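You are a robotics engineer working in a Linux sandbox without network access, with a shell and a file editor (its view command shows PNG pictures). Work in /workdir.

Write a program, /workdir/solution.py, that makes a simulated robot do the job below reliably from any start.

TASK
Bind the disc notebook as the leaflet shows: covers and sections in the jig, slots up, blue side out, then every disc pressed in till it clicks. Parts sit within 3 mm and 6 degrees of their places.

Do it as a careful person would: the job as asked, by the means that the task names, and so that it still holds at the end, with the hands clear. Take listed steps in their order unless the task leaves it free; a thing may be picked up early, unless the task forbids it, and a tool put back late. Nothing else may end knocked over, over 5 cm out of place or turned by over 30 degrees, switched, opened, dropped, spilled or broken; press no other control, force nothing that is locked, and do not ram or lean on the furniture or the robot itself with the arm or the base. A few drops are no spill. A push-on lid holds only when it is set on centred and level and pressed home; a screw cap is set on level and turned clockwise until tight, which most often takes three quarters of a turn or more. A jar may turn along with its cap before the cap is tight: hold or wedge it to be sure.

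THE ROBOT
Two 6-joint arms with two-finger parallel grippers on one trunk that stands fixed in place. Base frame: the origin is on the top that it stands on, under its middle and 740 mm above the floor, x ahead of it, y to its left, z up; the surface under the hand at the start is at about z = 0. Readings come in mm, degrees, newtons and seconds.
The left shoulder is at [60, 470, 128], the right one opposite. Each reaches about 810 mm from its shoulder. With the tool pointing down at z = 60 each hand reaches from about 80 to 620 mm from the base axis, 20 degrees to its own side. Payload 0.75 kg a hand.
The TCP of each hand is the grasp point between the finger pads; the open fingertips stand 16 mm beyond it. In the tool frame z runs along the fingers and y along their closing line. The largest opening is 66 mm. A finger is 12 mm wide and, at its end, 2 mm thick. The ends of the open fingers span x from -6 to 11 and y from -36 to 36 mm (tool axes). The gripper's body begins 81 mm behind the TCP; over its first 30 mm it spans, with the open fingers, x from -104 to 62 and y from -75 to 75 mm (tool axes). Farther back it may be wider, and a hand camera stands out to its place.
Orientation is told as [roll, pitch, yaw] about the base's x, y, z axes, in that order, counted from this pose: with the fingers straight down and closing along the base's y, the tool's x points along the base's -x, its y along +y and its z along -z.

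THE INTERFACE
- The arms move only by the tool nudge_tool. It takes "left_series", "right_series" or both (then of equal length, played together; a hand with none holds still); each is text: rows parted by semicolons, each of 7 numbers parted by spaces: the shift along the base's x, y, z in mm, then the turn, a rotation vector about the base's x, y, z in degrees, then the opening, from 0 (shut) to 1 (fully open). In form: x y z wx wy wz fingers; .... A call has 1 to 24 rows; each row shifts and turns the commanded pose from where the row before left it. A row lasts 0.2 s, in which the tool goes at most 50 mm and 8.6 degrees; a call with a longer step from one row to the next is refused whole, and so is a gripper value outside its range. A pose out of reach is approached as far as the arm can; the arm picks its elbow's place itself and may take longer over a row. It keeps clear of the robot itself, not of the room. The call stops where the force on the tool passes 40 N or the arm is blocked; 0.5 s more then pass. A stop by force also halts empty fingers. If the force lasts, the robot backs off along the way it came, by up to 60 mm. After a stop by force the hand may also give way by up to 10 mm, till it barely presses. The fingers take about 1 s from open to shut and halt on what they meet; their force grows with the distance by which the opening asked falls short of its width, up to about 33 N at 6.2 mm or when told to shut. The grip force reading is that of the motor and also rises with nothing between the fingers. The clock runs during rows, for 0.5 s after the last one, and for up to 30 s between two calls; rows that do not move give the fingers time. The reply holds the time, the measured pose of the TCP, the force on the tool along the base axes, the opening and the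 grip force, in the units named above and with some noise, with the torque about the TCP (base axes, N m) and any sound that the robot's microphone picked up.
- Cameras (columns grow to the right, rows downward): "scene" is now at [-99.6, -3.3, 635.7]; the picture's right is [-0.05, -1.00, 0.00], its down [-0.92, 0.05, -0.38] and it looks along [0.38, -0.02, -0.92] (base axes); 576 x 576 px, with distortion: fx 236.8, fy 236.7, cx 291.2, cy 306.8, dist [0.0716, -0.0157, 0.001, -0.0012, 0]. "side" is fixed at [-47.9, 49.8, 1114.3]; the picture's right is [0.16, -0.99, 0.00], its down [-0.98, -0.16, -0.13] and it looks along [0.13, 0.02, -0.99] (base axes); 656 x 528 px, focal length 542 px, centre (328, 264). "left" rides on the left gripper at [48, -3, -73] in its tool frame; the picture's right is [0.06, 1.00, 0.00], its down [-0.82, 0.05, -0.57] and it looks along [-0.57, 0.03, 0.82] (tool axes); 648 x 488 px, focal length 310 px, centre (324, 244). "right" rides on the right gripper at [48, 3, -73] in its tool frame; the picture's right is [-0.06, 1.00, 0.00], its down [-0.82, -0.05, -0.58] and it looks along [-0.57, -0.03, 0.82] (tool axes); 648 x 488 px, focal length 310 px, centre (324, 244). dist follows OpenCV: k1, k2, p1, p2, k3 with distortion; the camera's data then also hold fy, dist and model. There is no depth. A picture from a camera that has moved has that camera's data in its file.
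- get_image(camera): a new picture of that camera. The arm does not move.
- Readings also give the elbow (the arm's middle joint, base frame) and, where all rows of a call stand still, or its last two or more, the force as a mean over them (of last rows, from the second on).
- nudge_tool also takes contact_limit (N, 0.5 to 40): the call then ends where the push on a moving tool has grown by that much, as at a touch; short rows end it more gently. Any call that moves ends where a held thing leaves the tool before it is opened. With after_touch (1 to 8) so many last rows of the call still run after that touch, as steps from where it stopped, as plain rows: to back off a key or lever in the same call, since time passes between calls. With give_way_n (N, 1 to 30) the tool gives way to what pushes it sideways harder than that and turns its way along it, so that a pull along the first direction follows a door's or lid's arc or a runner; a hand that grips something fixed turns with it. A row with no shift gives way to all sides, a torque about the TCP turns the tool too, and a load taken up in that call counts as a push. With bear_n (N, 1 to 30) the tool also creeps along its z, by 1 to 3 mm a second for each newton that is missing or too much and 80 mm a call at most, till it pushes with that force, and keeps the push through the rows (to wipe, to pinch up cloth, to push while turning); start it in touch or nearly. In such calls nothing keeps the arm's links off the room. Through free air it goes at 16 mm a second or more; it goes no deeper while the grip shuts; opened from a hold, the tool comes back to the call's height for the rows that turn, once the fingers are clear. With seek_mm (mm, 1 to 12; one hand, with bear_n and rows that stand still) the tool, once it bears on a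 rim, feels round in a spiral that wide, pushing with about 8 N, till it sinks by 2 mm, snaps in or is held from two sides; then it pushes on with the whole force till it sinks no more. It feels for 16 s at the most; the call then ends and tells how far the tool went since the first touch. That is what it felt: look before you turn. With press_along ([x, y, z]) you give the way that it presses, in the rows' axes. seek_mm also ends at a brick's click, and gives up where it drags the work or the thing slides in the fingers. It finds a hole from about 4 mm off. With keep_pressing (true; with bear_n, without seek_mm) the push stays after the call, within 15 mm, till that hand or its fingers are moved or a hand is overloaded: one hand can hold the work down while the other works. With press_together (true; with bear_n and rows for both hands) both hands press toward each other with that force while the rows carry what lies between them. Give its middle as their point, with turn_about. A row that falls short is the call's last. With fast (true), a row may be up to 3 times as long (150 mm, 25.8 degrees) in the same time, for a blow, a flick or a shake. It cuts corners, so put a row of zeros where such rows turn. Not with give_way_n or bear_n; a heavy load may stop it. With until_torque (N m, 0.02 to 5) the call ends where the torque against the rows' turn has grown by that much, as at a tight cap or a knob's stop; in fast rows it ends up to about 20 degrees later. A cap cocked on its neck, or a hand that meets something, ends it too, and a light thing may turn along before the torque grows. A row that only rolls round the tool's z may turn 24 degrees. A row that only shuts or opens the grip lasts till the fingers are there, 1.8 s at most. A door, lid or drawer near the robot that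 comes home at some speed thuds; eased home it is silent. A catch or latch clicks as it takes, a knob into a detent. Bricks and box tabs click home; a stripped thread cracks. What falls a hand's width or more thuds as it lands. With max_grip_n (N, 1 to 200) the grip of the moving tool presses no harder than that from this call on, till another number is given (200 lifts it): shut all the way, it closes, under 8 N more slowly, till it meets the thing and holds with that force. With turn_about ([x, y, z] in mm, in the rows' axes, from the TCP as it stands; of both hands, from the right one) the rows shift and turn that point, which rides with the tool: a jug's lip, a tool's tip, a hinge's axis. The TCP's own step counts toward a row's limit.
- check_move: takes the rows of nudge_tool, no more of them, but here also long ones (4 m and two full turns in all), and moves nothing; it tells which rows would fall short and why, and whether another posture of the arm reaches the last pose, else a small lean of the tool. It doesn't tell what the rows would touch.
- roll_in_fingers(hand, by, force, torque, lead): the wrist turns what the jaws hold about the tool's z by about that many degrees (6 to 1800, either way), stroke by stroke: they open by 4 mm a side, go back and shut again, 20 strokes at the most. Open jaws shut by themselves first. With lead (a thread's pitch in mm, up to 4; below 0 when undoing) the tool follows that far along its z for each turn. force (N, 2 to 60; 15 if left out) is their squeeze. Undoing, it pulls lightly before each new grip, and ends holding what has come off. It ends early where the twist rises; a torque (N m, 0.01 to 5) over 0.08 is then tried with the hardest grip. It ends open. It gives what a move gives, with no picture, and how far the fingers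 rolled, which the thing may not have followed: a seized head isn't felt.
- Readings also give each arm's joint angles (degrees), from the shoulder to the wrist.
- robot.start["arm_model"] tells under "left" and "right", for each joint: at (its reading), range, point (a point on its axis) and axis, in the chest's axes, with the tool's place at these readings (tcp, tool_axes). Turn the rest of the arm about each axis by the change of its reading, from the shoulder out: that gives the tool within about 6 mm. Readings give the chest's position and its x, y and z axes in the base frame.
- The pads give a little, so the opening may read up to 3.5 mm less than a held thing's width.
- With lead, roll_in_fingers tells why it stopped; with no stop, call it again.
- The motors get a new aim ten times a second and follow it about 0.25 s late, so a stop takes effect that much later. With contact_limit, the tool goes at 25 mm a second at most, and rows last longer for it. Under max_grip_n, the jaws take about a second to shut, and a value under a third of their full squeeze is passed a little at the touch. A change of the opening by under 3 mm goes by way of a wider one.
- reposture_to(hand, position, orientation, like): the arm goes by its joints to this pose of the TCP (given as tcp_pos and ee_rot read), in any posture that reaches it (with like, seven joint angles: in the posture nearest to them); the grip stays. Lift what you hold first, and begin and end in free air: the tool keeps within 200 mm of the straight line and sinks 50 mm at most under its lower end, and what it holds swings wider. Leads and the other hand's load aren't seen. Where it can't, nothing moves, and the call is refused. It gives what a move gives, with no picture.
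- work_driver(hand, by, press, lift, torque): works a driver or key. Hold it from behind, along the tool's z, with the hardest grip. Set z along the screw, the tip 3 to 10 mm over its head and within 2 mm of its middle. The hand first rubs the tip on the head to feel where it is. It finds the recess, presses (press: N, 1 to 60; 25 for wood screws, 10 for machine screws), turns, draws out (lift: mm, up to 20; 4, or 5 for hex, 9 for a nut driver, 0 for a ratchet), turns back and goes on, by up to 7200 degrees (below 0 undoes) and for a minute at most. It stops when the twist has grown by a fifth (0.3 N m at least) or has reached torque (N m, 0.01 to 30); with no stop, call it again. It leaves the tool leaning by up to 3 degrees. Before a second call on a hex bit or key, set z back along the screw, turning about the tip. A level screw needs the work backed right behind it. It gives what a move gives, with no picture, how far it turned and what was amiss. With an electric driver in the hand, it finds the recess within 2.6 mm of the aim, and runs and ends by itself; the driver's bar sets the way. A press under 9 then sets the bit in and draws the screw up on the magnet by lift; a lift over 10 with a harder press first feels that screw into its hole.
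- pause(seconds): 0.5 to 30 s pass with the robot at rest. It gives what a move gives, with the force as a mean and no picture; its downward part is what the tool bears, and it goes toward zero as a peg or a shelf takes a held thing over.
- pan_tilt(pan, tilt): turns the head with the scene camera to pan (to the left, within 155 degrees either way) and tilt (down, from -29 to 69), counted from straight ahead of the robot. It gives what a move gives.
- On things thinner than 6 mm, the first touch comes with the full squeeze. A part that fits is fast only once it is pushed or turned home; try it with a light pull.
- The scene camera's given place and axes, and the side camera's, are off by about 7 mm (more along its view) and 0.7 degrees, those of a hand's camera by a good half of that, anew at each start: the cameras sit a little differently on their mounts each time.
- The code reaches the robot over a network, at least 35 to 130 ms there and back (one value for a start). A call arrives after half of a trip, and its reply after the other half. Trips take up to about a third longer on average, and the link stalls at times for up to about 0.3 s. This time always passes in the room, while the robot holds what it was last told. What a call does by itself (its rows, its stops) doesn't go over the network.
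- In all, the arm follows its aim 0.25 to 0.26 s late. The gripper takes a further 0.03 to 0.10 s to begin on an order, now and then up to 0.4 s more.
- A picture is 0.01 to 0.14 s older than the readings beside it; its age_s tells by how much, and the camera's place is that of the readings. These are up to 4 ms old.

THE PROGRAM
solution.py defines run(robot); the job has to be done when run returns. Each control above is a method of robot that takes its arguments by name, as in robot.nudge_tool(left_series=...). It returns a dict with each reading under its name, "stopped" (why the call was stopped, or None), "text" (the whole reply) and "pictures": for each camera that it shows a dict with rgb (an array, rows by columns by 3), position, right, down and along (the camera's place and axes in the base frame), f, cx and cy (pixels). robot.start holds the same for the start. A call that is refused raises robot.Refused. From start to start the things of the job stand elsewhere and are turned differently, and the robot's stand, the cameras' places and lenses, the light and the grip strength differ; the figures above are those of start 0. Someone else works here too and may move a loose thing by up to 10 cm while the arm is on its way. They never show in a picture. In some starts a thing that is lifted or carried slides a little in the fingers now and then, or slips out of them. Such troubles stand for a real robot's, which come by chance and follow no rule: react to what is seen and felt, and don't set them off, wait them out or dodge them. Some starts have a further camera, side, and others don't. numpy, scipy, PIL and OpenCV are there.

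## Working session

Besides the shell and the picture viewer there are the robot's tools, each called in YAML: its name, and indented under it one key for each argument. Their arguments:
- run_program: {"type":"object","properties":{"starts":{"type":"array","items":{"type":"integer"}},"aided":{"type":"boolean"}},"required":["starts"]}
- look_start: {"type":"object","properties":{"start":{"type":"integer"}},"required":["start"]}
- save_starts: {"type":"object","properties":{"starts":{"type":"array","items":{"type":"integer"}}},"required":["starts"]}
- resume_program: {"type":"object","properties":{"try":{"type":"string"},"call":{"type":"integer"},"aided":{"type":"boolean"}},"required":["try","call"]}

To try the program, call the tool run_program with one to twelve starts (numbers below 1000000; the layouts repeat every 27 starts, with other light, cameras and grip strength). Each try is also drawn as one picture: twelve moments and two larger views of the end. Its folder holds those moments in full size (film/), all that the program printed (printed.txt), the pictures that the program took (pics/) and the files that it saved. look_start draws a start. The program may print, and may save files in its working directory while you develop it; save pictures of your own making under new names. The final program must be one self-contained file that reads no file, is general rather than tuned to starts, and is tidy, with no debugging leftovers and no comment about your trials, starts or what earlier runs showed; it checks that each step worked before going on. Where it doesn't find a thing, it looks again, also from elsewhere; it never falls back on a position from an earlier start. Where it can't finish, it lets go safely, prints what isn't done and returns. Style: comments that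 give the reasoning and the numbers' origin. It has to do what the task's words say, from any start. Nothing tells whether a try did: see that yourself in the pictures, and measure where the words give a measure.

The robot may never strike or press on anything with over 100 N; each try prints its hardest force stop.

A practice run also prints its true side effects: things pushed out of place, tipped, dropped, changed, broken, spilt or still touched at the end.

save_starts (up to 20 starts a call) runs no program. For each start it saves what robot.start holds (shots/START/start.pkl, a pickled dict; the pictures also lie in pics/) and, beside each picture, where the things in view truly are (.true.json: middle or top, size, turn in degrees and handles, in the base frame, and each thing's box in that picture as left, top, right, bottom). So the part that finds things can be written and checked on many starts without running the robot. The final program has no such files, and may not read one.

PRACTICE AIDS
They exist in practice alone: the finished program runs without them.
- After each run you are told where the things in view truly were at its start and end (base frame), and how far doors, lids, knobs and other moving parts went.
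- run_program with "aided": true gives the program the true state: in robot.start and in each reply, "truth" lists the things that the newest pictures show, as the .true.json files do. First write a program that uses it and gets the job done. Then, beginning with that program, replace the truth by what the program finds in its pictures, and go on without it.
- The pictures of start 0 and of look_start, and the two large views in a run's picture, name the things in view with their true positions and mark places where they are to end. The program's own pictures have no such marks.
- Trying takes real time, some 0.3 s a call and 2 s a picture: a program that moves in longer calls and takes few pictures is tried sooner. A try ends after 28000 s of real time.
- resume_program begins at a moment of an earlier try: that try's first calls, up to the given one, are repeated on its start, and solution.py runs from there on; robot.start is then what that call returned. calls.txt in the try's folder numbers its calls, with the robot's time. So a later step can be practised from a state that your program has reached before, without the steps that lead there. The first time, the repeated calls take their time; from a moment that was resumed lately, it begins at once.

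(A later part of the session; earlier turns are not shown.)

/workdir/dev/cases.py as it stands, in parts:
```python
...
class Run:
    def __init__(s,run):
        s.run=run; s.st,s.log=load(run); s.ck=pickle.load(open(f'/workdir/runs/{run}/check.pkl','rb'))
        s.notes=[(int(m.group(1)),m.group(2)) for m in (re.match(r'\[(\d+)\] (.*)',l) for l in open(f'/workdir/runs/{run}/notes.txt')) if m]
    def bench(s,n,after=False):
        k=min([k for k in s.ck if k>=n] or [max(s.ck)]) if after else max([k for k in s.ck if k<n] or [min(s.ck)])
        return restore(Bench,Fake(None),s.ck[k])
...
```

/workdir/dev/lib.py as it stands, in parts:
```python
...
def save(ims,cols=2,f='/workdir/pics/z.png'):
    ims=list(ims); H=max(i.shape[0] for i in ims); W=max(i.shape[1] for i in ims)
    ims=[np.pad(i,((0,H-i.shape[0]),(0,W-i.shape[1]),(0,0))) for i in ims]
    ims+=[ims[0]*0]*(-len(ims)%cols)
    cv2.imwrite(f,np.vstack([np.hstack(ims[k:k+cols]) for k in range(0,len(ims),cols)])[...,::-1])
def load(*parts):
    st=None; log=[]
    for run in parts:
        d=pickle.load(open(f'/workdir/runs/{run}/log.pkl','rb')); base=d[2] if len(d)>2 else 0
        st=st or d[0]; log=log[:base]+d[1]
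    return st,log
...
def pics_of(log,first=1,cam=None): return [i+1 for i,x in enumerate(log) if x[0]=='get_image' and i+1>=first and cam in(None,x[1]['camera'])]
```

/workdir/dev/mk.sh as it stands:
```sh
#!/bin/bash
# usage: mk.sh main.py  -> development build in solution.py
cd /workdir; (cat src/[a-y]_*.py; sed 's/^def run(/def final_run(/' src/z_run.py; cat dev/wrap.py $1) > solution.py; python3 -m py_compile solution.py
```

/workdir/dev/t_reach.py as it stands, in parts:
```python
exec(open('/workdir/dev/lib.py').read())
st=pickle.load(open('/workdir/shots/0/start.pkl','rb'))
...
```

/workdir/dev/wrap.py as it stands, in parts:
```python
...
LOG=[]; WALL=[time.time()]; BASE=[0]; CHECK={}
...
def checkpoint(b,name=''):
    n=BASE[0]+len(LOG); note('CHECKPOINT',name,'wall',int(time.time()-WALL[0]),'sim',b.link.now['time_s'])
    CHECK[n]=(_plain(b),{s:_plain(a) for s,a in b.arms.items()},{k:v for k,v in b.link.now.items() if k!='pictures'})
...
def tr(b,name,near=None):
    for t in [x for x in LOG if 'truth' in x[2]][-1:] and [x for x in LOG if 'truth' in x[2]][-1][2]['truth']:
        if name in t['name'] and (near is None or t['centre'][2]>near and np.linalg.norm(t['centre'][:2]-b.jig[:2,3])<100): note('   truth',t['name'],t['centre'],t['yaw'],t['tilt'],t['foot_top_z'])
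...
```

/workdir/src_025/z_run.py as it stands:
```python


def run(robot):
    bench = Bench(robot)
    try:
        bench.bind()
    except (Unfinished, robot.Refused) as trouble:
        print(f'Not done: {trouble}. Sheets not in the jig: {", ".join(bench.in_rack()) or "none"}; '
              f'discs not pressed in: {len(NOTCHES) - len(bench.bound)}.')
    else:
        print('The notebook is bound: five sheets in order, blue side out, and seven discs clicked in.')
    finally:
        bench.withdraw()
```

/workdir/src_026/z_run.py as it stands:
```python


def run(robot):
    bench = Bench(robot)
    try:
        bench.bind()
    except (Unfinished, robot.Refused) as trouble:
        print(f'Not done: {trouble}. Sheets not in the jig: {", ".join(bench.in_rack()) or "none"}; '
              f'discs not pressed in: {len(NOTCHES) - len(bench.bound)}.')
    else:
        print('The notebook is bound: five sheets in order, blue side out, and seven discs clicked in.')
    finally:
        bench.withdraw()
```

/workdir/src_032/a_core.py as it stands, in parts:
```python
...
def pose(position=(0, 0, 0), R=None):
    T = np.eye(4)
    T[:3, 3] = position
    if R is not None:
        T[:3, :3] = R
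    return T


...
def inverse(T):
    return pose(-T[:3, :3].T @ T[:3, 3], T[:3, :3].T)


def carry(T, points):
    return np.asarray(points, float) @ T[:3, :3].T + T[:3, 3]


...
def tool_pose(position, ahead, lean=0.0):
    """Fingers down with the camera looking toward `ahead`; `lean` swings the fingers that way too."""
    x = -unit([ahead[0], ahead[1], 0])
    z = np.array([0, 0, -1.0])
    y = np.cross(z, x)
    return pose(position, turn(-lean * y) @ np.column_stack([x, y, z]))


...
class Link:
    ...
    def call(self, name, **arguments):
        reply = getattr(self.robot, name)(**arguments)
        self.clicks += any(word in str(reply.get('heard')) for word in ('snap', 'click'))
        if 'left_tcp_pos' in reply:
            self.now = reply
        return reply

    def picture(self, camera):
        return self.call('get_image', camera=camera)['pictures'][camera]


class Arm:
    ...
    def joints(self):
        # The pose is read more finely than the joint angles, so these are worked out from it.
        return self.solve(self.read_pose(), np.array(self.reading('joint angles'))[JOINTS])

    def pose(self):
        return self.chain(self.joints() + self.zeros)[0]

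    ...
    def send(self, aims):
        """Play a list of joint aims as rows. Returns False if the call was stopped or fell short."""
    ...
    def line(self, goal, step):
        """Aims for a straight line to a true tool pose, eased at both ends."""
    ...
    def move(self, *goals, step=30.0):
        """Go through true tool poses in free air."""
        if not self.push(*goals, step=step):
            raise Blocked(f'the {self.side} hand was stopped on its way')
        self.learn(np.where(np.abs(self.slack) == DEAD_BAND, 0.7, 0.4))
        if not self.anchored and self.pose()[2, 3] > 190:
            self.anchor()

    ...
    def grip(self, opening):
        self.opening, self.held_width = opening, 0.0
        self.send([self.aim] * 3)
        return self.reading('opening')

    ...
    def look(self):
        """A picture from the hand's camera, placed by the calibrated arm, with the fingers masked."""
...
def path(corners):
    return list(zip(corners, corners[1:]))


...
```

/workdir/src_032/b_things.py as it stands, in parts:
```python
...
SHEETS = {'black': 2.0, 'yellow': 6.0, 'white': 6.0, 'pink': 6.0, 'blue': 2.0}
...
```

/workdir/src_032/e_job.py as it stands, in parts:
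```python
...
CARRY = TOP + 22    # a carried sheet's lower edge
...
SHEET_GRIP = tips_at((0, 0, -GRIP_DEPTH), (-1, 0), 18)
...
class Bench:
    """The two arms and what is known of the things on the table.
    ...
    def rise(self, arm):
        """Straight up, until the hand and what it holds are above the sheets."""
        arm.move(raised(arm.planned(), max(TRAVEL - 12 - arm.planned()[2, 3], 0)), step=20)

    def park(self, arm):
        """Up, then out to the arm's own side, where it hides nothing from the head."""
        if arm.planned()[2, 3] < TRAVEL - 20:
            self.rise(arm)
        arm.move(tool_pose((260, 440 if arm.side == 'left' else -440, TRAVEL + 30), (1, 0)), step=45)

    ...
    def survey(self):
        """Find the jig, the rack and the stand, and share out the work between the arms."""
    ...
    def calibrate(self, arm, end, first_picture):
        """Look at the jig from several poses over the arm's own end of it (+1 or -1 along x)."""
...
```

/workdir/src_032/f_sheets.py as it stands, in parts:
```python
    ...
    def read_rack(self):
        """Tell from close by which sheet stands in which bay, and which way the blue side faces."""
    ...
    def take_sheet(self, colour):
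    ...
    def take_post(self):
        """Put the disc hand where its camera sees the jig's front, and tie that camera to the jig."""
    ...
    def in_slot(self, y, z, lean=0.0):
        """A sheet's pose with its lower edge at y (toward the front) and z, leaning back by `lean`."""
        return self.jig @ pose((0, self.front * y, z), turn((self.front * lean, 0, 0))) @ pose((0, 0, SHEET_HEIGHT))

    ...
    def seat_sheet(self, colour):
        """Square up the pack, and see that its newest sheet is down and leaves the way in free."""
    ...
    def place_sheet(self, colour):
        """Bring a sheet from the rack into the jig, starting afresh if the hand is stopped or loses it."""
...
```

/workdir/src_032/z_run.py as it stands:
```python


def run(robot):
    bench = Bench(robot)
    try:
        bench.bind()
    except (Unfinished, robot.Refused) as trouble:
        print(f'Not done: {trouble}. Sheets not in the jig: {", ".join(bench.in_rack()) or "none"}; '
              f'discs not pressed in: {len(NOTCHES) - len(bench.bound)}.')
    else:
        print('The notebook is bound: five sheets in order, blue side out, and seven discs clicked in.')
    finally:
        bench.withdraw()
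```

View /workdir/pics/z.png

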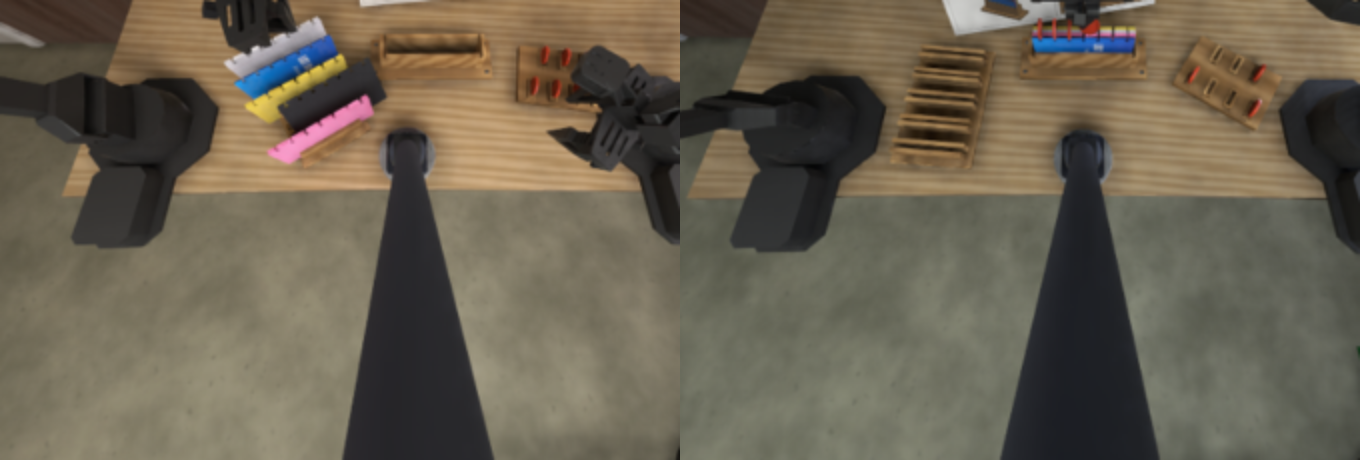

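```bash
cd /workdir; cat > dev/m6.py <<'E'
def main(robot):
    rng=np.random.default_rng(int(robot.start['pictures']['scene']['rgb'].astype(np.int64).sum()))
    k=int(rng.integers(5)); row=int(rng.choice([1,2,3,4,5,7,9,11,13])); victim=list(SHEETS)[k]
    b=Bench(robot); start=b.link.now['pictures']; b.survey()
    b.calibrate(b.sheet_arm,1,start[b.sheet_side]); b.calibrate(b.disc_arm,-1,start[b.disc_side]); checkpoint(b,'calibrated')
    b.read_rack(); b.take_post()
    for c in list(SHEETS)[:k]:
        b.place_sheet(c); b.seat_sheet(c)
    arm=b.sheet_arm; b.take_sheet(victim); checkpoint(b,'lifted')
    along=max(carry(inverse(b.jig),arm.pose()[:3,3])[0],150); above=b.in_slot(0,CARRY)
    plan,slack=arm.plan,arm.slack
    aims=arm.line(above@pose((along,0,0))@SHEET_GRIP,25)+arm.line(above@SHEET_GRIP,25); n=len(aims)
    aims=aims[:row+3]
    def rows(steps): return {f'{arm.side}_series':'; '.join(' '.join(f'{v:.3f}' for v in (*s,0 if i<row-1 else 14/66)) for i,s in enumerate(steps))}
    arm.rows=rows; arm.held_width=0; arm.send(aims); del arm.rows
    arm.plan=arm.joints(); arm.grip(14); b.link.call('pause',seconds=1); b.rise(arm)
    checkpoint(b,'dropped'); print('dropped',victim,'row',row,'of',n,'call',len(LOG))
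    b.park(arm); b.link.picture('scene')
    for y in (70,0,-70):
        arm.opening=66; arm.move(b.rack@tool_pose((40,y,245),(-1,0))); arm.look()
    tr(b,victim)
E
dev/mk.sh dev/m6.py
```

```text
(no output)
```

run_program:
  starts: [100,101,102,103,105,106,107,108,109,110,111,112]
  aided: true

```text
start 100: the program ran to its end; ended at 121 s after 79 calls; force stops 0; side effects: none; picture: runs/033_start100/film.png
truly, at the start (base frame, mm): black back cover middle [106.0, 210.0, 62.0], turned -64.0 degrees; yellow leaf section middle [147.0, 231.0, 62.0], turned -64.0 degrees; white leaf section middle [228.0, 270.0, 62.0], turned -64.0 degrees; pink leaf section middle [67.0, 191.0, 62.0], turned -64.0 degrees; blue front cover middle [189.0, 251.0, 62.0], turned -64.0 degrees; binding disc middle [50.0, -214.0, 32.0], turned -112.0 degrees; binding disc middle [35.0, -251.0, 32.0], turned -112.0 degrees; binding disc middle [20.0, -288.0, 32.0], turned -112.0 degrees; binding disc middle [5.0, -325.0, 32.0], turned -112.0 degrees; binding disc middle [108.0, -258.0, 32.0], turned -112.0 degrees; binding disc middle [93.0, -295.0, 32.0], turned -112.0 degrees; binding disc middle [78.0, -333.0, 32.0], turned -112.0 degrees; disc notebook leaflet middle [432.0, -33.0, 133.0], turned -83.0 degrees; sheet rack middle [147.0, 231.0, 21.0], turned -64.0 degrees; left clip middle [540.0, -453.0, 64.0], turned to -0.0 degrees (shut 0.0, open 100.0); disc stand middle [59.0, -282.0, 11.0], turned -112.0 degrees
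truly, at the end (base frame, mm): black back cover middle [206.0, 147.0, 97.0], turned -88.0 degrees; yellow leaf section middle [147.0, 231.0, 62.0], turned -64.0 degrees; white leaf section middle [228.0, 270.0, 62.0], turned -64.0 degrees; pink leaf section middle [67.0, 191.0, 62.0], turned -64.0 degrees; blue front cover middle [189.0, 253.0, 62.0], turned -64.0 degrees; binding disc middle [50.0, -214.0, 32.0], turned -112.0 degrees; binding disc middle [35.0, -251.0, 32.0], turned -112.0 degrees; binding disc middle [20.0, -288.0, 32.0], turned -112.0 degrees; binding disc middle [5.0, -325.0, 32.0], turned -112.0 degrees; binding disc middle [108.0, -258.0, 32.0], turned -112.0 degrees; binding disc middle [93.0, -295.0, 32.0], turned -112.0 degrees; binding disc middle [78.0, -333.0, 32.0], turned -112.0 degrees; disc stand middle [59.0, -282.0, 11.0], turned -112.0 degrees; sheet rack middle [147.0, 231.0, 21.0], turned -64.0 degrees; disc notebook leaflet middle [432.0, -33.0, 133.0], turned -83.0 degrees
truly, parts that move: left clip turns from 0 (shut) to 100 (open) degrees: -0 at the start, -0 to -0 on the way, -0 at the end
dropped black row 13 of 22 call 71

start 101: the program ran to its end; ended at 125 s after 81 calls; force stops 0; side effects: none; picture: runs/033_start101/film.png
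truly, at the start (base frame, mm): black back cover middle [112.0, 244.0, 62.0], turned -88.0 degrees; yellow leaf section middle [158.0, 245.0, 62.0], turned -88.0 degrees; white leaf section middle [248.0, 248.0, 62.0], turned -88.0 degrees; pink leaf section middle [68.0, 242.0, 62.0], turned -88.0 degrees; blue front cover middle [204.0, 247.0, 62.0], turned -88.0 degrees; binding disc middle [20.0, -122.0, 32.0], turned -90.0 degrees; binding disc middle [21.0, -162.0, 32.0], turned -90.0 degrees; binding disc middle [21.0, -202.0, 32.0], turned -90.0 degrees; binding disc middle [21.0, -242.0, 32.0], turned -90.0 degrees; binding disc middle [90.0, -141.0, 32.0], turned -90.0 degrees; binding disc middle [91.0, -181.0, 32.0], turned -90.0 degrees; binding disc middle [91.0, -221.0, 32.0], turned -90.0 degrees; disc notebook leaflet middle [408.0, -107.0, 133.0], turned -80.0 degrees; sheet rack middle [158.0, 245.0, 21.0], turned -88.0 degrees; pen pot middle [560.0, 470.0, 49.0], turned -90.0 degrees; disc stand middle [54.0, -181.0, 11.0], turned -90.0 degrees
truly, at the end (base frame, mm): black back cover middle [111.0, 249.0, 67.0], turned -88.0 degrees; yellow leaf section middle [159.0, 245.0, 62.0], turned -88.0 degrees; white leaf section middle [248.0, 248.0, 62.0], turned -88.0 degrees; pink leaf section middle [66.0, 242.0, 62.0], turned -88.0 degrees; blue front cover middle [204.0, 247.0, 62.0], turned -88.0 degrees; binding disc middle [20.0, -122.0, 32.0], turned -90.0 degrees; binding disc middle [21.0, -162.0, 32.0], turned -90.0 degrees; binding disc middle [21.0, -202.0, 32.0], turned -90.0 degrees; binding disc middle [21.0, -242.0, 32.0], turned -90.0 degrees; binding disc middle [90.0, -141.0, 32.0], turned -90.0 degrees; binding disc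 middle [91.0, -181.0, 32.0], turned -90.0 degrees; binding disc middle [91.0, -221.0, 32.0], turned -90.0 degrees; disc stand middle [54.0, -181.0, 11.0], turned -90.0 degrees; sheet rack middle [158.0, 245.0, 21.0], turned -88.0 degrees; disc notebook leaflet middle [408.0, -107.0, 133.0], turned -80.0 degrees; pen pot middle [560.0, 470.0, 49.0], turned -90.0 degrees
truly, parts that move: left clip turns from 0 (shut) to 100 (open) degrees: -0 at the start, -0 to -0 on the way, -0 at the end
dropped black row 4 of 24 call 73

start 102: the program ran to its end; ended at 170 s after 108 calls; force stops 0; side effects: none; picture: runs/033_start102/film.png
truly, at the start (base frame, mm): black back cover middle [70.0, 256.0, 62.0], turned -83.0 degrees; yellow leaf section middle [117.0, 262.0, 62.0], turned -83.0 degrees; white leaf section middle [206.0, 272.0, 62.0], turned -83.0 degrees; pink leaf section middle [27.0, 251.0, 62.0], turned -83.0 degrees; blue front cover middle [163.0, 267.0, 62.0], turned -83.0 degrees; binding disc middle [161.0, -234.0, 32.0], turned -126.0 degrees; binding disc middle [138.0, -267.0, 32.0], turned -126.0 degrees; binding disc middle [114.0, -300.0, 32.0], turned -126.0 degrees; binding disc middle [91.0, -332.0, 32.0], turned -126.0 degrees; binding disc middle [206.0, -291.0, 32.0], turned -126.0 degrees; binding disc middle [183.0, -324.0, 32.0], turned -126.0 degrees; binding disc middle [160.0, -357.0, 32.0], turned -126.0 degrees; disc notebook leaflet middle [429.0, -28.0, 133.0], turned -87.0 degrees; disc stand middle [154.0, -303.0, 11.0], turned -126.0 degrees; sheet rack middle [117.0, 262.0, 21.0], turned -83.0 degrees; left clip middle [490.0, -403.0, 64.0], turned to -0.0 degrees (shut 0.0, open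 100.0)
truly, at the end (base frame, mm): black back cover middle [166.0, 0.0, 62.0], turned -90.0 degrees; yellow leaf section middle [100.0, 219.0, 45.0], turned -90.0 degrees; white leaf section middle [206.0, 272.0, 62.0], turned -83.0 degrees; pink leaf section middle [27.0, 251.0, 62.0], turned -83.0 degrees; blue front cover middle [163.0, 267.0, 62.0], turned -83.0 degrees; binding disc middle [161.0, -234.0, 32.0], turned -126.0 degrees; binding disc middle [138.0, -267.0, 32.0], turned -126.0 degrees; binding disc middle [114.0, -300.0, 32.0], turned -126.0 degrees; binding disc middle [91.0, -332.0, 32.0], turned -126.0 degrees; binding disc middle [206.0, -291.0, 32.0], turned -126.0 degrees; binding disc middle [183.0, -324.0, 32.0], turned -126.0 degrees; binding disc middle [160.0, -357.0, 32.0], turned -126.0 degrees; disc stand middle [154.0, -303.0, 11.0], turned -126.0 degrees; sheet rack middle [116.0, 262.0, 21.0], turned -83.0 degrees; pen pot middle [510.0, 520.0, 49.0], turned -90.0 degrees; disc notebook leaflet middle [429.0, -28.0, 133.0], turned -87.0 degrees
truly, parts that move: left clip turns from 0 (shut) to 100 (open) degrees: -0 at the start, -0 to -0 on the way, -0 at the end
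dropped yellow row 9 of 19 call 100

start 103: the program ran to its end; ended at 361 s after 213 calls; force stops 0; side effects: none; picture: runs/033_start103/film.png
truly, at the start (base frame, mm): black back cover middle [36.0, 262.0, 62.0], turned -101.0 degrees; yellow leaf section middle [81.0, 252.0, 62.0], turned -101.0 degrees; white leaf section middle [170.0, 235.0, 62.0], turned -101.0 degrees; pink leaf section middle [-7.0, 270.0, 62.0], turned -101.0 degrees; blue front cover middle [127.0, 243.0, 62.0], turned -101.0 degrees; binding disc middle [45.0, -227.0, 32.0], turned -93.0 degrees; binding disc middle [43.0, -267.0, 32.0], turned -93.0 degrees; binding disc middle [40.0, -307.0, 32.0], turned -93.0 degrees; binding disc middle [38.0, -347.0, 32.0], turned -93.0 degrees; binding disc middle [114.0, -251.0, 32.0], turned -93.0 degrees; binding disc middle [111.0, -291.0, 32.0], turned -93.0 degrees; binding disc middle [109.0, -331.0, 32.0], turned -93.0 degrees; disc notebook leaflet middle [374.0, -106.0, 133.0], turned -76.0 degrees; disc stand middle [75.0, -289.0, 11.0], turned -93.0 degrees; sheet rack middle [81.0, 252.0, 21.0], turned -101.0 degrees; left clip middle [490.0, -453.0, 64.0], turned to -0.0 degrees (shut 0.0, open 100.0)
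truly, at the end (base frame, mm): black back cover middle [167.0, -50.0, 62.0], turned -90.0 degrees; yellow leaf section middle [158.0, -50.0, 62.0], turned -90.0 degrees; white leaf section middle [152.0, -50.0, 62.0], turned -90.0 degrees; pink leaf section middle [69.0, 224.0, 56.0], turned -101.0 degrees; blue front cover middle [125.0, 244.0, 62.0], turned -101.0 degrees; binding disc middle [45.0, -227.0, 32.0], turned -93.0 degrees; binding disc middle [43.0, -267.0, 32.0], turned -93.0 degrees; binding disc middle [40.0, -307.0, 32.0], turned -93.0 degrees; binding disc middle [38.0, -347.0, 32.0], turned -93.0 degrees; binding disc middle [114.0, -251.0, 32.0], turned -93.0 degrees; binding disc middle [111.0, -291.0, 32.0], turned -93.0 degrees; binding disc middle [109.0, -331.0, 32.0], turned -93.0 degrees; disc stand middle [75.0, -289.0, 11.0], turned -93.0 degrees; sheet rack middle [81.0, 252.0, 21.0], turned -101.0 degrees; disc notebook leaflet middle [374.0, -106.0, 133.0], turned -76.0 degrees; pen pot middle [510.0, 470.0, 49.0], turned -90.0 degrees
truly, parts that move: left clip turns from 0 (shut) to 100 (open) degrees: -0 at the start, -0 to -0 on the way, -0 at the end
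[102] STOP stopped in row 8 (left hand): the held thing left the tool; the commanded pose is now the measured one
The yellow sheet slipped out of the hand.
dropped pink row 5 of 28 call 205

start 105: the program ran to its end; ended at 349 s after 199 calls; force stops 0; side effects: none; picture: runs/033_start105/film.png
truly, at the start (base frame, mm): black back cover middle [45.0, 194.0, 62.0], turned -81.0 degrees; yellow leaf section middle [91.0, 202.0, 62.0], turned -81.0 degrees; white leaf section middle [180.0, 215.0, 62.0], turned -81.0 degrees; pink leaf section middle [2.0, 188.0, 62.0], turned -81.0 degrees; blue front cover middle [137.0, 209.0, 62.0], turned -81.0 degrees; binding disc middle [59.0, -202.0, 32.0], turned -72.0 degrees; binding disc middle [71.0, -240.0, 32.0], turned -72.0 degrees; binding disc middle [84.0, -278.0, 32.0], turned -72.0 degrees; binding disc middle [96.0, -316.0, 32.0], turned -72.0 degrees; binding disc middle [132.0, -199.0, 32.0], turned -72.0 degrees; binding disc middle [144.0, -237.0, 32.0], turned -72.0 degrees; binding disc middle [156.0, -275.0, 32.0], turned -72.0 degrees; disc notebook leaflet middle [458.0, 18.0, 133.0], turned -88.0 degrees; disc stand middle [110.0, -248.0, 11.0], turned -72.0 degrees; sheet rack middle [91.0, 202.0, 21.0], turned -81.0 degrees; left clip middle [539.0, -453.0, 64.0], turned to -0.0 degrees (shut 0.0, open 100.0)
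truly, at the end (base frame, mm): black back cover middle [216.0, -50.0, 62.0], turned -90.0 degrees; yellow leaf section middle [211.0, -50.0, 62.0], turned -90.0 degrees; white leaf section middle [205.0, -50.0, 62.0], turned -90.0 degrees; pink leaf section middle [158.0, 192.0, 82.0], turned -81.0 degrees; blue front cover middle [133.0, 208.0, 62.0], turned -81.0 degrees; binding disc middle [59.0, -202.0, 32.0], turned -72.0 degrees; binding disc middle [71.0, -240.0, 32.0], turned -72.0 degrees; binding disc middle [84.0, -278.0, 32.0], turned -72.0 degrees; binding disc middle [96.0, -316.0, 32.0], turned -72.0 degrees; binding disc middle [132.0, -199.0, 32.0], turned -72.0 degrees; binding disc middle [144.0, -237.0, 32.0], turned -72.0 degrees; binding disc middle [156.0, -275.0, 32.0], turned -72.0 degrees; disc stand middle [110.0, -248.0, 11.0], turned -72.0 degrees; sheet rack middle [91.0, 202.0, 21.0], turned -81.0 degrees; disc notebook leaflet middle [458.0, 18.0, 133.0], turned -88.0 degrees
truly, parts that move: left clip turns from 0 (shut) to 100 (open) degrees: -0 at the start, -0 to -0 on the way, -0 at the end
dropped pink row 11 of 26 call 191

start 106: the program ran to its end; ended at 125 s after 81 calls; force stops 0; side effects: db back is still touched; picture: runs/033_start106/film.png
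truly, at the start (base frame, mm): black back cover middle [47.0, 282.0, 62.0], turned -109.0 degrees; yellow leaf section middle [91.0, 266.0, 62.0], turned -109.0 degrees; white leaf section middle [176.0, 237.0, 62.0], turned -109.0 degrees; pink leaf section middle [-1.0, 276.0, 62.0], turned -109.0 degrees; blue front cover middle [135.0, 251.0, 62.0], turned -109.0 degrees; binding disc middle [48.0, -192.0, 32.0], turned -123.0 degrees; binding disc middle [27.0, -226.0, 32.0], turned -123.0 degrees; binding disc middle [5.0, -260.0, 32.0], turned -123.0 degrees; binding disc middle [-16.0, -293.0, 32.0], turned -123.0 degrees; binding disc middle [96.0, -247.0, 32.0], turned -123.0 degrees; binding disc middle [75.0, -280.0, 32.0], turned -123.0 degrees; binding disc middle [53.0, -314.0, 32.0], turned -123.0 degrees; box lid middle [510.0, -500.0, 78.0], turned -78.0 degrees; left clip middle [489.0, -403.0, 64.0], turned to -0.0 degrees (shut 0.0, open 100.0); clip box middle [510.0, -500.0, 38.0], turned -78.0 degrees; right clip middle [531.0, -597.0, 64.0], turned to -0.0 degrees (shut 0.0, open 100.0)
truly, at the end (base frame, mm): black back cover middle [182.0, 412.0, 72.0], turned 89.0 degrees; yellow leaf section middle [91.0, 266.0, 62.0], turned -109.0 degrees; white leaf section middle [176.0, 237.0, 62.0], turned -109.0 degrees; pink leaf section middle [-1.0, 276.0, 62.0], turned -109.0 degrees; blue front cover middle [133.0, 250.0, 62.0], turned -110.0 degrees; binding disc middle [48.0, -192.0, 32.0], turned -123.0 degrees; binding disc middle [27.0, -226.0, 32.0], turned -123.0 degrees; binding disc middle [5.0, -260.0, 32.0], turned -123.0 degrees; binding disc middle [-16.0, -293.0, 32.0], turned -123.0 degrees; binding disc middle [96.0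, -247.0, 32.0], turned -123.0 degrees; binding disc middle [75.0, -280.0, 32.0], turned -123.0 degrees; binding disc middle [53.0, -314.0, 32.0], turned -123.0 degrees; disc stand middle [44.0, -261.0, 11.0], turned -123.0 degrees; sheet rack middle [91.0, 266.0, 21.0], turned -109.0 degrees; disc notebook leaflet middle [422.0, 76.0, 133.0], turned -101.0 degrees
truly, parts that move: left clip turns from 0 (shut) to 100 (open) degrees: -0 at the start, -0 to -0 on the way, -0 at the end; right clip turns from 0 (shut) to 100 (open) degrees: -0 at the start, -0 to -0 on the way, -0 at the end
dropped black row 7 of 23 call 73

start 107: the program ran to its end; ended at 176 s after 109 calls; force stops 0; side effects: none; picture: runs/033_start107/film.png
truly, at the start (base frame, mm): black back cover middle [144.0, 226.0, 62.0], turned -98.0 degrees; yellow leaf section middle [190.0, 220.0, 62.0], turned -98.0 degrees; white leaf section middle [279.0, 208.0, 62.0], turned -98.0 degrees; pink leaf section middle [101.0, 232.0, 62.0], turned -98.0 degrees; blue front cover middle [236.0, 214.0, 62.0], turned -98.0 degrees; binding disc middle [152.0, -224.0, 32.0], turned -91.0 degrees; binding disc middle [151.0, -264.0, 32.0], turned -91.0 degrees; binding disc middle [150.0, -304.0, 32.0], turned -91.0 degrees; binding disc middle [149.0, -344.0, 32.0], turned -91.0 degrees; binding disc middle [221.0, -246.0, 32.0], turned -91.0 degrees; binding disc middle [220.0, -286.0, 32.0], turned -91.0 degrees; binding disc middle [219.0, -326.0, 32.0], turned -91.0 degrees; disc notebook leaflet middle [426.0, -99.0, 133.0], turned -88.0 degrees; disc stand middle [184.0, -285.0, 11.0], turned -91.0 degrees; sheet rack middle [190.0, 220.0, 21.0], turned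 -98.0 degrees; left clip middle [539.0, -453.0, 64.0], turned to -0.0 degrees (shut 0.0, open 100.0)
truly, at the end (base frame, mm): black back cover middle [216.0, -50.0, 62.0], turned -90.0 degrees; yellow leaf section middle [205.0, 120.0, 92.0], turned -90.0 degrees; white leaf section middle [279.0, 208.0, 62.0], turned -98.0 degrees; pink leaf section middle [101.0, 232.0, 62.0], turned -98.0 degrees; blue front cover middle [235.0, 214.0, 62.0], turned -98.0 degrees; binding disc middle [152.0, -224.0, 32.0], turned -91.0 degrees; binding disc middle [151.0, -264.0, 32.0], turned -91.0 degrees; binding disc middle [150.0, -304.0, 32.0], turned -91.0 degrees; binding disc middle [149.0, -344.0, 32.0], turned -91.0 degrees; binding disc middle [221.0, -246.0, 32.0], turned -91.0 degrees; binding disc middle [220.0, -286.0, 32.0], turned -91.0 degrees; binding disc middle [219.0, -326.0, 32.0], turned -91.0 degrees; disc stand middle [184.0, -285.0, 11.0], turned -91.0 degrees; sheet rack middle [190.0, 220.0, 21.0], turned -98.0 degrees; disc notebook leaflet middle [426.0, -99.0, 133.0], turned -88.0 degrees; pen pot middle [560.0, 470.0, 49.0], turned -90.0 degrees
truly, parts that move: left clip turns from 0 (shut) to 100 (open) degrees: -0 at the start, -0 to -0 on the way, -0 at the end
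dropped yellow row 11 of 19 call 101

start 108: the program ran to its end; ended at 369 s after 212 calls; force stops 0; side effects: none; picture: runs/033_start108/film.png
truly, at the start (base frame, mm): black back cover middle [48.0, 201.0, 62.0], turned -86.0 degrees; yellow leaf section middle [94.0, 204.0, 62.0], turned -86.0 degrees; white leaf section middle [184.0, 210.0, 62.0], turned -86.0 degrees; pink leaf section middle [4.0, 198.0, 62.0], turned -86.0 degrees; blue front cover middle [140.0, 207.0, 62.0], turned -86.0 degrees; binding disc middle [72.0, -222.0, 32.0], turned -111.0 degrees; binding disc middle [58.0, -259.0, 32.0], turned -111.0 degrees; binding disc middle [43.0, -296.0, 32.0], turned -111.0 degrees; binding disc middle [29.0, -334.0, 32.0], turned -111.0 degrees; binding disc middle [130.0, -266.0, 32.0], turned -111.0 degrees; binding disc middle [116.0, -303.0, 32.0], turned -111.0 degrees; binding disc middle [101.0, -340.0, 32.0], turned -111.0 degrees; disc notebook leaflet middle [472.0, -106.0, 133.0], turned -105.0 degrees; pen pot middle [560.0, 470.0, 49.0], turned -90.0 degrees; left clip middle [540.0, -453.0, 64.0], turned to -0.0 degrees (shut 0.0, open 100.0); disc stand middle [82.0, -290.0, 11.0], turned -111.0 degrees
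truly, at the end (base frame, mm): black back cover middle [216.0, -50.0, 62.0], turned -90.0 degrees; yellow leaf section middle [212.0, -50.0, 62.0], turned -90.0 degrees; white leaf section middle [206.0, -50.0, 62.0], turned -90.0 degrees; pink leaf section middle [239.0, 206.0, 25.0], turned -87.0 degrees; blue front cover middle [140.0, 207.0, 62.0], turned -86.0 degrees; binding disc middle [72.0, -222.0, 32.0], turned -111.0 degrees; binding disc middle [58.0, -259.0, 32.0], turned -111.0 degrees; binding disc middle [43.0, -296.0, 32.0], turned -111.0 degrees; binding disc middle [29.0, -334.0, 32.0], turned -111.0 degrees; binding disc middle [130.0, -266.0, 32.0], turned -111.0 degrees; binding disc middle [116.0, -303.0, 32.0], turned -111.0 degrees; binding disc middle [101.0, -340.0, 32.0], turned -111.0 degrees; disc stand middle [82.0, -290.0, 11.0], turned -111.0 degrees; sheet rack middle [94.0, 204.0, 21.0], turned -86.0 degrees; disc notebook leaflet middle [472.0, -106.0, 133.0], turned -105.0 degrees
truly, parts that move: left clip turns from 0 (shut) to 100 (open) degrees: -0 at the start, -0 to -0 on the way, -0 at the end
dropped pink row 11 of 27 call 204

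start 109: the program ran to its end; ended at 118 s after 81 calls; force stops 0; side effects: none; picture: runs/033_start109/film.png
truly, at the start (base frame, mm): black back cover middle [41.0, 176.0, 62.0], turned -61.0 degrees; yellow leaf section middle [82.0, 198.0, 62.0], turned -61.0 degrees; white leaf section middle [161.0, 241.0, 62.0], turned -61.0 degrees; pink leaf section middle [3.0, 156.0, 62.0], turned -61.0 degrees; blue front cover middle [123.0, 221.0, 62.0], turned -61.0 degrees; binding disc middle [241.0, -262.0, 32.0], turned -108.0 degrees; binding disc middle [229.0, -300.0, 32.0], turned -108.0 degrees; binding disc middle [216.0, -338.0, 32.0], turned -108.0 degrees; binding disc middle [204.0, -376.0, 32.0], turned -108.0 degrees; binding disc middle [301.0, -302.0, 32.0], turned -108.0 degrees; binding disc middle [289.0, -340.0, 32.0], turned -108.0 degrees; binding disc middle [277.0, -378.0, 32.0], turned -108.0 degrees; pen pot middle [510.0, 470.0, 49.0], turned -90.0 degrees; left clip middle [489.0, -453.0, 64.0], turned to -0.0 degrees (shut 0.0, open 100.0); disc stand middle [255.0, -329.0, 11.0], turned -108.0 degrees; box lid middle [510.0, -550.0, 78.0], turned -78.0 degrees
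truly, at the end (base frame, mm): black back cover middle [44.0, 173.0, 62.0], turned -61.0 degrees; yellow leaf section middle [82.0, 198.0, 62.0], turned -61.0 degrees; white leaf section middle [161.0, 241.0, 62.0], turned -61.0 degrees; pink leaf section middle [3.0, 155.0, 62.0], turned -61.0 degrees; blue front cover middle [121.0, 220.0, 62.0], turned -61.0 degrees; binding disc middle [241.0, -262.0, 32.0], turned -108.0 degrees; binding disc middle [229.0, -300.0, 32.0], turned -108.0 degrees; binding disc middle [216.0, -338.0, 32.0], turned -108.0 degrees; binding disc middle [204.0, -376.0, 32.0], turned -108.0 degrees; binding disc middle [301.0, -302.0, 32.0], turned -108.0 degrees; binding disc middle [289.0, -340.0, 32.0], turned -108.0 degrees; binding disc middle [277.0, -378.0, 32.0], turned -108.0 degrees; sheet rack middle [82.0, 198.0, 21.0], turned -61.0 degrees; disc stand middle [255.0, -329.0, 11.0], turned -108.0 degrees; disc notebook leaflet middle [392.0, 38.0, 133.0], turned -93.0 degrees
truly, parts that move: left clip turns from 0 (shut) to 100 (open) degrees: -0 at the start, -0 to -0 on the way, -0 at the end
dropped black row 2 of 21 call 73

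start 110: the program ran to its end; ended at 179 s after 112 calls; force stops 0; side effects: none; picture: runs/033_start110/film.png
truly, at the start (base frame, mm): black back cover middle [101.0, 256.0, 62.0], turned -75.0 degrees; yellow leaf section middle [146.0, 268.0, 62.0], turned -75.0 degrees; white leaf section middle [233.0, 291.0, 62.0], turned -75.0 degrees; pink leaf section middle [59.0, 245.0, 62.0], turned -75.0 degrees; blue front cover middle [191.0, 280.0, 62.0], turned -75.0 degrees; binding disc middle [65.0, -226.0, 32.0], turned -96.0 degrees; binding disc middle [61.0, -265.0, 32.0], turned -96.0 degrees; binding disc middle [56.0, -305.0, 32.0], turned -96.0 degrees; binding disc middle [52.0, -345.0, 32.0], turned -96.0 degrees; binding disc middle [132.0, -253.0, 32.0], turned -96.0 degrees; binding disc middle [128.0, -293.0, 32.0], turned -96.0 degrees; binding disc middle [123.0, -333.0, 32.0], turned -96.0 degrees; disc notebook leaflet middle [422.0, 38.0, 133.0], turned -93.0 degrees; sheet rack middle [146.0, 268.0, 21.0], turned -75.0 degrees; disc stand middle [92.0, -289.0, 11.0], turned -96.0 degrees; left clip middle [489.0, -403.0, 64.0], turned to -0.0 degrees (shut 0.0, open 100.0)
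truly, at the end (base frame, mm): black back cover middle [167.0, 0.0, 62.0], turned -90.0 degrees; yellow leaf section middle [104.0, 259.0, 61.0], turned -75.0 degrees; white leaf section middle [233.0, 291.0, 62.0], turned -75.0 degrees; pink leaf section middle [57.0, 244.0, 62.0], turned -75.0 degrees; blue front cover middle [189.0, 279.0, 62.0], turned -75.0 degrees; binding disc middle [65.0, -226.0, 32.0], turned -96.0 degrees; binding disc middle [61.0, -265.0, 32.0], turned -96.0 degrees; binding disc middle [56.0, -305.0, 32.0], turned -96.0 degrees; binding disc middle [52.0, -345.0, 32.0], turned -96.0 degrees; binding disc middle [132.0, -253.0, 32.0], turned -96.0 degrees; binding disc middle [128.0, -293.0, 32.0], turned -96.0 degrees; binding disc middle [123.0, -333.0, 32.0], turned -96.0 degrees; disc stand middle [92.0, -289.0, 11.0], turned -96.0 degrees; sheet rack middle [146.0, 268.0, 21.0], turned -75.0 degrees; disc notebook leaflet middle [422.0, 38.0, 133.0], turned -93.0 degrees; pen pot middle [510.0, 520.0, 49.0], turned -90.0 degrees
truly, parts that move: left clip turns from 0 (shut) to 100 (open) degrees: -0 at the start, -0 to -0 on the way, -0 at the end
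dropped yellow row 1 of 20 call 104

start 111: the program ran to its end; ended at 165 s after 110 calls; force stops 0; side effects: none; picture: runs/033_start111/film.png
truly, at the start (base frame, mm): black back cover middle [149.0, 211.0, 62.0], turned -67.0 degrees; yellow leaf section middle [191.0, 229.0, 62.0], turned -67.0 degrees; white leaf section middle [275.0, 264.0, 62.0], turned -67.0 degrees; pink leaf section middle [108.0, 194.0, 62.0], turned -67.0 degrees; blue front cover middle [234.0, 247.0, 62.0], turned -67.0 degrees; binding disc middle [45.0, -199.0, 32.0], turned -72.0 degrees; binding disc middle [57.0, -237.0, 32.0], turned -72.0 degrees; binding disc middle [70.0, -275.0, 32.0], turned -72.0 degrees; binding disc middle [82.0, -313.0, 32.0], turned -72.0 degrees; binding disc middle [118.0, -196.0, 32.0], turned -72.0 degrees; binding disc middle [130.0, -234.0, 32.0], turned -72.0 degrees; binding disc middle [143.0, -272.0, 32.0], turned -72.0 degrees; disc notebook leaflet middle [393.0, -125.0, 133.0], turned -97.0 degrees; sheet rack middle [191.0, 229.0, 21.0], turned -67.0 degrees; disc stand middle [96.0, -245.0, 11.0], turned -72.0 degrees; left clip middle [539.0, -453.0, 64.0], turned to -0.0 degrees (shut 0.0, open 100.0)
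truly, at the end (base frame, mm): black back cover middle [217.0, -50.0, 62.0], turned -90.0 degrees; yellow leaf section middle [180.0, 147.0, 60.0], turned -71.0 degrees; white leaf section middle [274.0, 264.0, 62.0], turned -67.0 degrees; pink leaf section middle [107.0, 194.0, 62.0], turned -67.0 degrees; blue front cover middle [235.0, 247.0, 62.0], turned -67.0 degrees; binding disc middle [45.0, -199.0, 32.0], turned -72.0 degrees; binding disc middle [57.0, -237.0, 32.0], turned -72.0 degrees; binding disc middle [70.0, -275.0, 32.0], turned -72.0 degrees; binding disc middle [82.0, -313.0, 32.0], turned -72.0 degrees; binding disc middle [118.0, -196.0, 32.0], turned -72.0 degrees; binding disc middle [130.0, -234.0, 32.0], turned -72.0 degrees; binding disc middle [143.0, -272.0, 32.0], turned -72.0 degrees; disc stand middle [96.0, -245.0, 11.0], turned -72.0 degrees; sheet rack middle [191.0, 229.0, 21.0], turned -67.0 degrees; disc notebook leaflet middle [393.0, -125.0, 133.0], turned -97.0 degrees; pen pot middle [560.0, 470.0, 49.0], turned -90.0 degrees
truly, parts that move: left clip turns from 0 (shut) to 100 (open) degrees: -0 at the start, -0 to -0 on the way, -0 at the end
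dropped yellow row 9 of 22 call 102

start 112: the program ran to its end; ended at 398 s after 232 calls; force stops 0; side effects: none; picture: runs/033_start112/film.png
truly, at the start (base frame, mm): black back cover middle [77.0, 164.0, 62.0], turned -58.0 degrees; yellow leaf section middle [116.0, 189.0, 62.0], turned -58.0 degrees; white leaf section middle [193.0, 236.0, 62.0], turned -58.0 degrees; pink leaf section middle [40.0, 141.0, 62.0], turned -58.0 degrees; blue front cover middle [156.0, 213.0, 62.0], turned -58.0 degrees; binding disc middle [134.0, -246.0, 32.0], turned -99.0 degrees; binding disc middle [128.0, -286.0, 32.0], turned -99.0 degrees; binding disc middle [122.0, -325.0, 32.0], turned -99.0 degrees; binding disc middle [117.0, -365.0, 32.0], turned -99.0 degrees; binding disc middle [201.0, -276.0, 32.0], turned -99.0 degrees; binding disc middle [195.0, -316.0, 32.0], turned -99.0 degrees; binding disc middle [189.0, -355.0, 32.0], turned -99.0 degrees; disc stand middle [159.0, -310.0, 11.0], turned -99.0 degrees; left clip middle [540.0, -453.0, 64.0], turned to -0.0 degrees (shut 0.0, open 100.0); pen pot middle [560.0, 470.0, 49.0], turned -90.0 degrees; disc notebook leaflet middle [455.0, -97.0, 133.0], turned -84.0 degrees
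truly, at the end (base frame, mm): black back cover middle [214.0, -50.0, 62.0], turned -90.0 degrees; yellow leaf section middle [209.0, -50.0, 62.0], turned -90.0 degrees; white leaf section middle [203.0, -50.0, 62.0], turned -90.0 degrees; pink leaf section middle [197.0, -50.0, 62.0], turned -90.0 degrees; blue front cover middle [234.0, 162.0, 52.0], turned -58.0 degrees; binding disc middle [134.0, -246.0, 32.0], turned -99.0 degrees; binding disc middle [128.0, -286.0, 32.0], turned -99.0 degrees; binding disc middle [122.0, -325.0, 32.0], turned -99.0 degrees; binding disc middle [117.0, -365.0, 32.0], turned -99.0 degrees; binding disc middle [201.0, -276.0, 32.0], turned -99.0 degrees; binding disc middle [195.0, -316.0, 32.0], turned -99.0 degrees; binding disc middle [189.0, -355.0, 32.0], turned -99.0 degrees; disc stand middle [159.0, -310.0, 11.0], turned -99.0 degrees; sheet rack middle [116.0, 189.0, 21.0], turned -58.0 degrees; disc notebook leaflet middle [455.0, -97.0, 133.0], turned -84.0 degrees
truly, parts that move: left clip turns from 0 (shut) to 100 (open) degrees: -0 at the start, -0 to -0 on the way, -0 at the end
dropped blue row 13 of 22 call 224
```

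```bash
cd /workdir; cat > dev/v_drop.py <<'E'
exec(open('/workdir/dev/lib.py').read())
ims=[]
for d in sorted(glob.glob('/workdir/runs/033_*')):
    run=os.path.basename(d); st,log=load(run); n=pics_of(log,cam='scene')[-1]
    im=log[n-1][2]['pictures']['scene']['rgb'][230:390,110:350].copy(); im=cv2.resize(im,None,fx=1.9,fy=1.9,interpolation=cv2.INTER_CUBIC)
    cv2.putText(im,run[9:],(5,20),0,0.7,(255,255,255),2); ims.append(im)
    print(run,open(d+'/notes.txt').read().splitlines()[-1])
save(ims,3)
E
python3 dev/v_drop.py
```

```text
033_start100 [79]    truth black back cover [206.0, 147.0, 97.0] -88.0 43 [0.0, 195.0]
033_start101 [81]    truth black back cover [111.0, 249.0, 67.0] -88.0 61 [42.0, 93.0]
033_start102 [108]    truth yellow leaf section [100.0, 219.0, 45.0] -90.0 90 [42.0, 48.0]
033_start103 [213]    truth pink leaf section [69.0, 224.0, 56.0] -101.0 31 [12.0, 101.0]
033_start105 [199]    truth pink leaf section [158.0, 192.0, 82.0] -81.0 32 [38.0, 125.0]
033_start106 [81]    truth black back cover [182.0, 412.0, 72.0] 89.0 112 [-1.0, 144.0]
033_start107 [109]    truth yellow leaf section [205.0, 120.0, 92.0] -90.0 23 [12.0, 173.0]
033_start108 [212]    truth pink leaf section [239.0, 206.0, 25.0] -87.0 116 [0.0, 49.0]
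033_start109 [81]    truth black back cover [44.0, 173.0, 62.0] -61.0 0 [12.0, 112.0]
033_start110 [112]    truth yellow leaf section [104.0, 259.0, 61.0] -75.0 68 [39.0, 82.0]
033_start111 [110]    truth yellow leaf section [180.0, 147.0, 60.0] -71.0 66 [6.0, 114.0]
033_start112 [232]    truth blue front cover [234.0, 162.0, 52.0] -58.0 38 [0.0, 103.0]
```

View /workdir/pics/z.png

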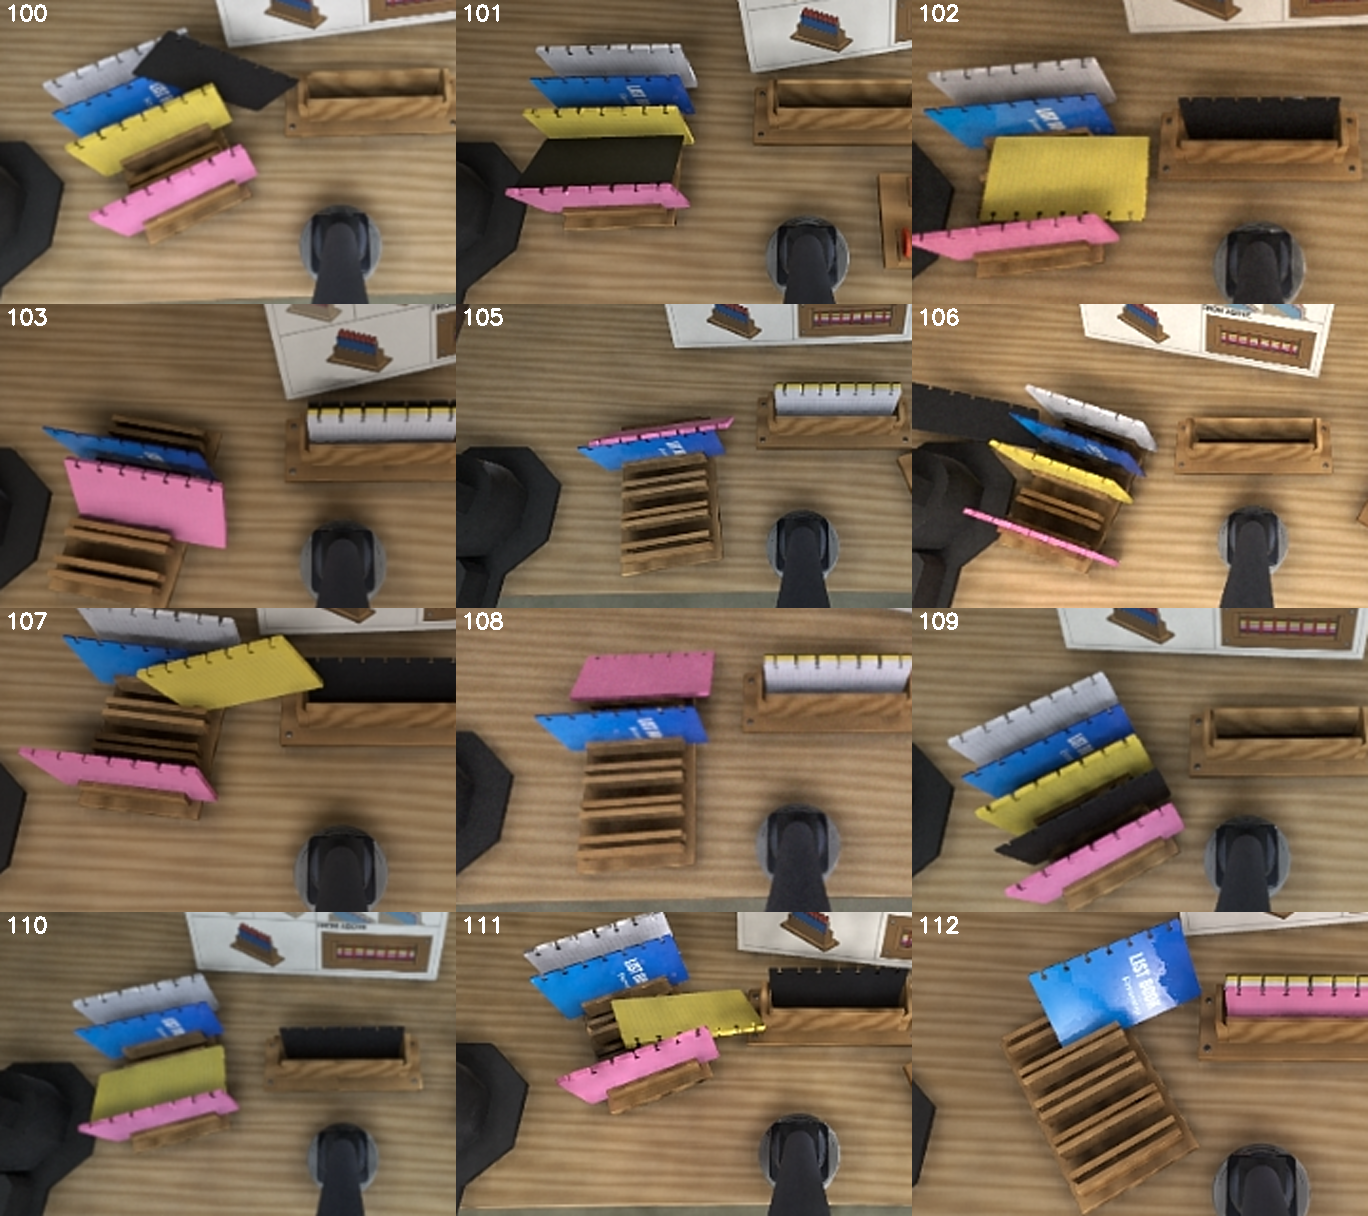

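```bash
cd /workdir; cat > src/c_z_fallen.tmp <<'E'
E
rm src/c_z_fallen.tmp; cat > dev/fall.py <<'E'
exec(open('/workdir/dev/cases.py').read())
FALLS=[os.path.basename(d) for d in sorted(glob.glob('/workdir/runs/033_*')) if not d.endswith('109')]
def fall(run):
    R=Run(run); n=max(R.ck); b=R.bench(n+1); views=R.views(b,len(R.log),3)
    colour=[c for c in SHEETS if c not in b.stacked][0]
    t=[x for x in [x for x in R.log if 'truth' in x[2]][-1][2]['truth'] if colour in x['name']][0]
    return R,b,views,colour,t
E
cat > dev/v_fall.py <<'E'
exec(open('/workdir/dev/fall.py').read())
ims=[]
for run in [f for f in FALLS if f[-3:] in('100','101','108','111')]:
    R,b,views,c,t=fall(run)
    ims+=[cv2.resize(v.rgb,None,fx=.7,fy=.7,interpolation=cv2.INTER_AREA) for v in views]
save(ims,3)
E
python3 dev/v_fall.py
```

```text
(no output)
```

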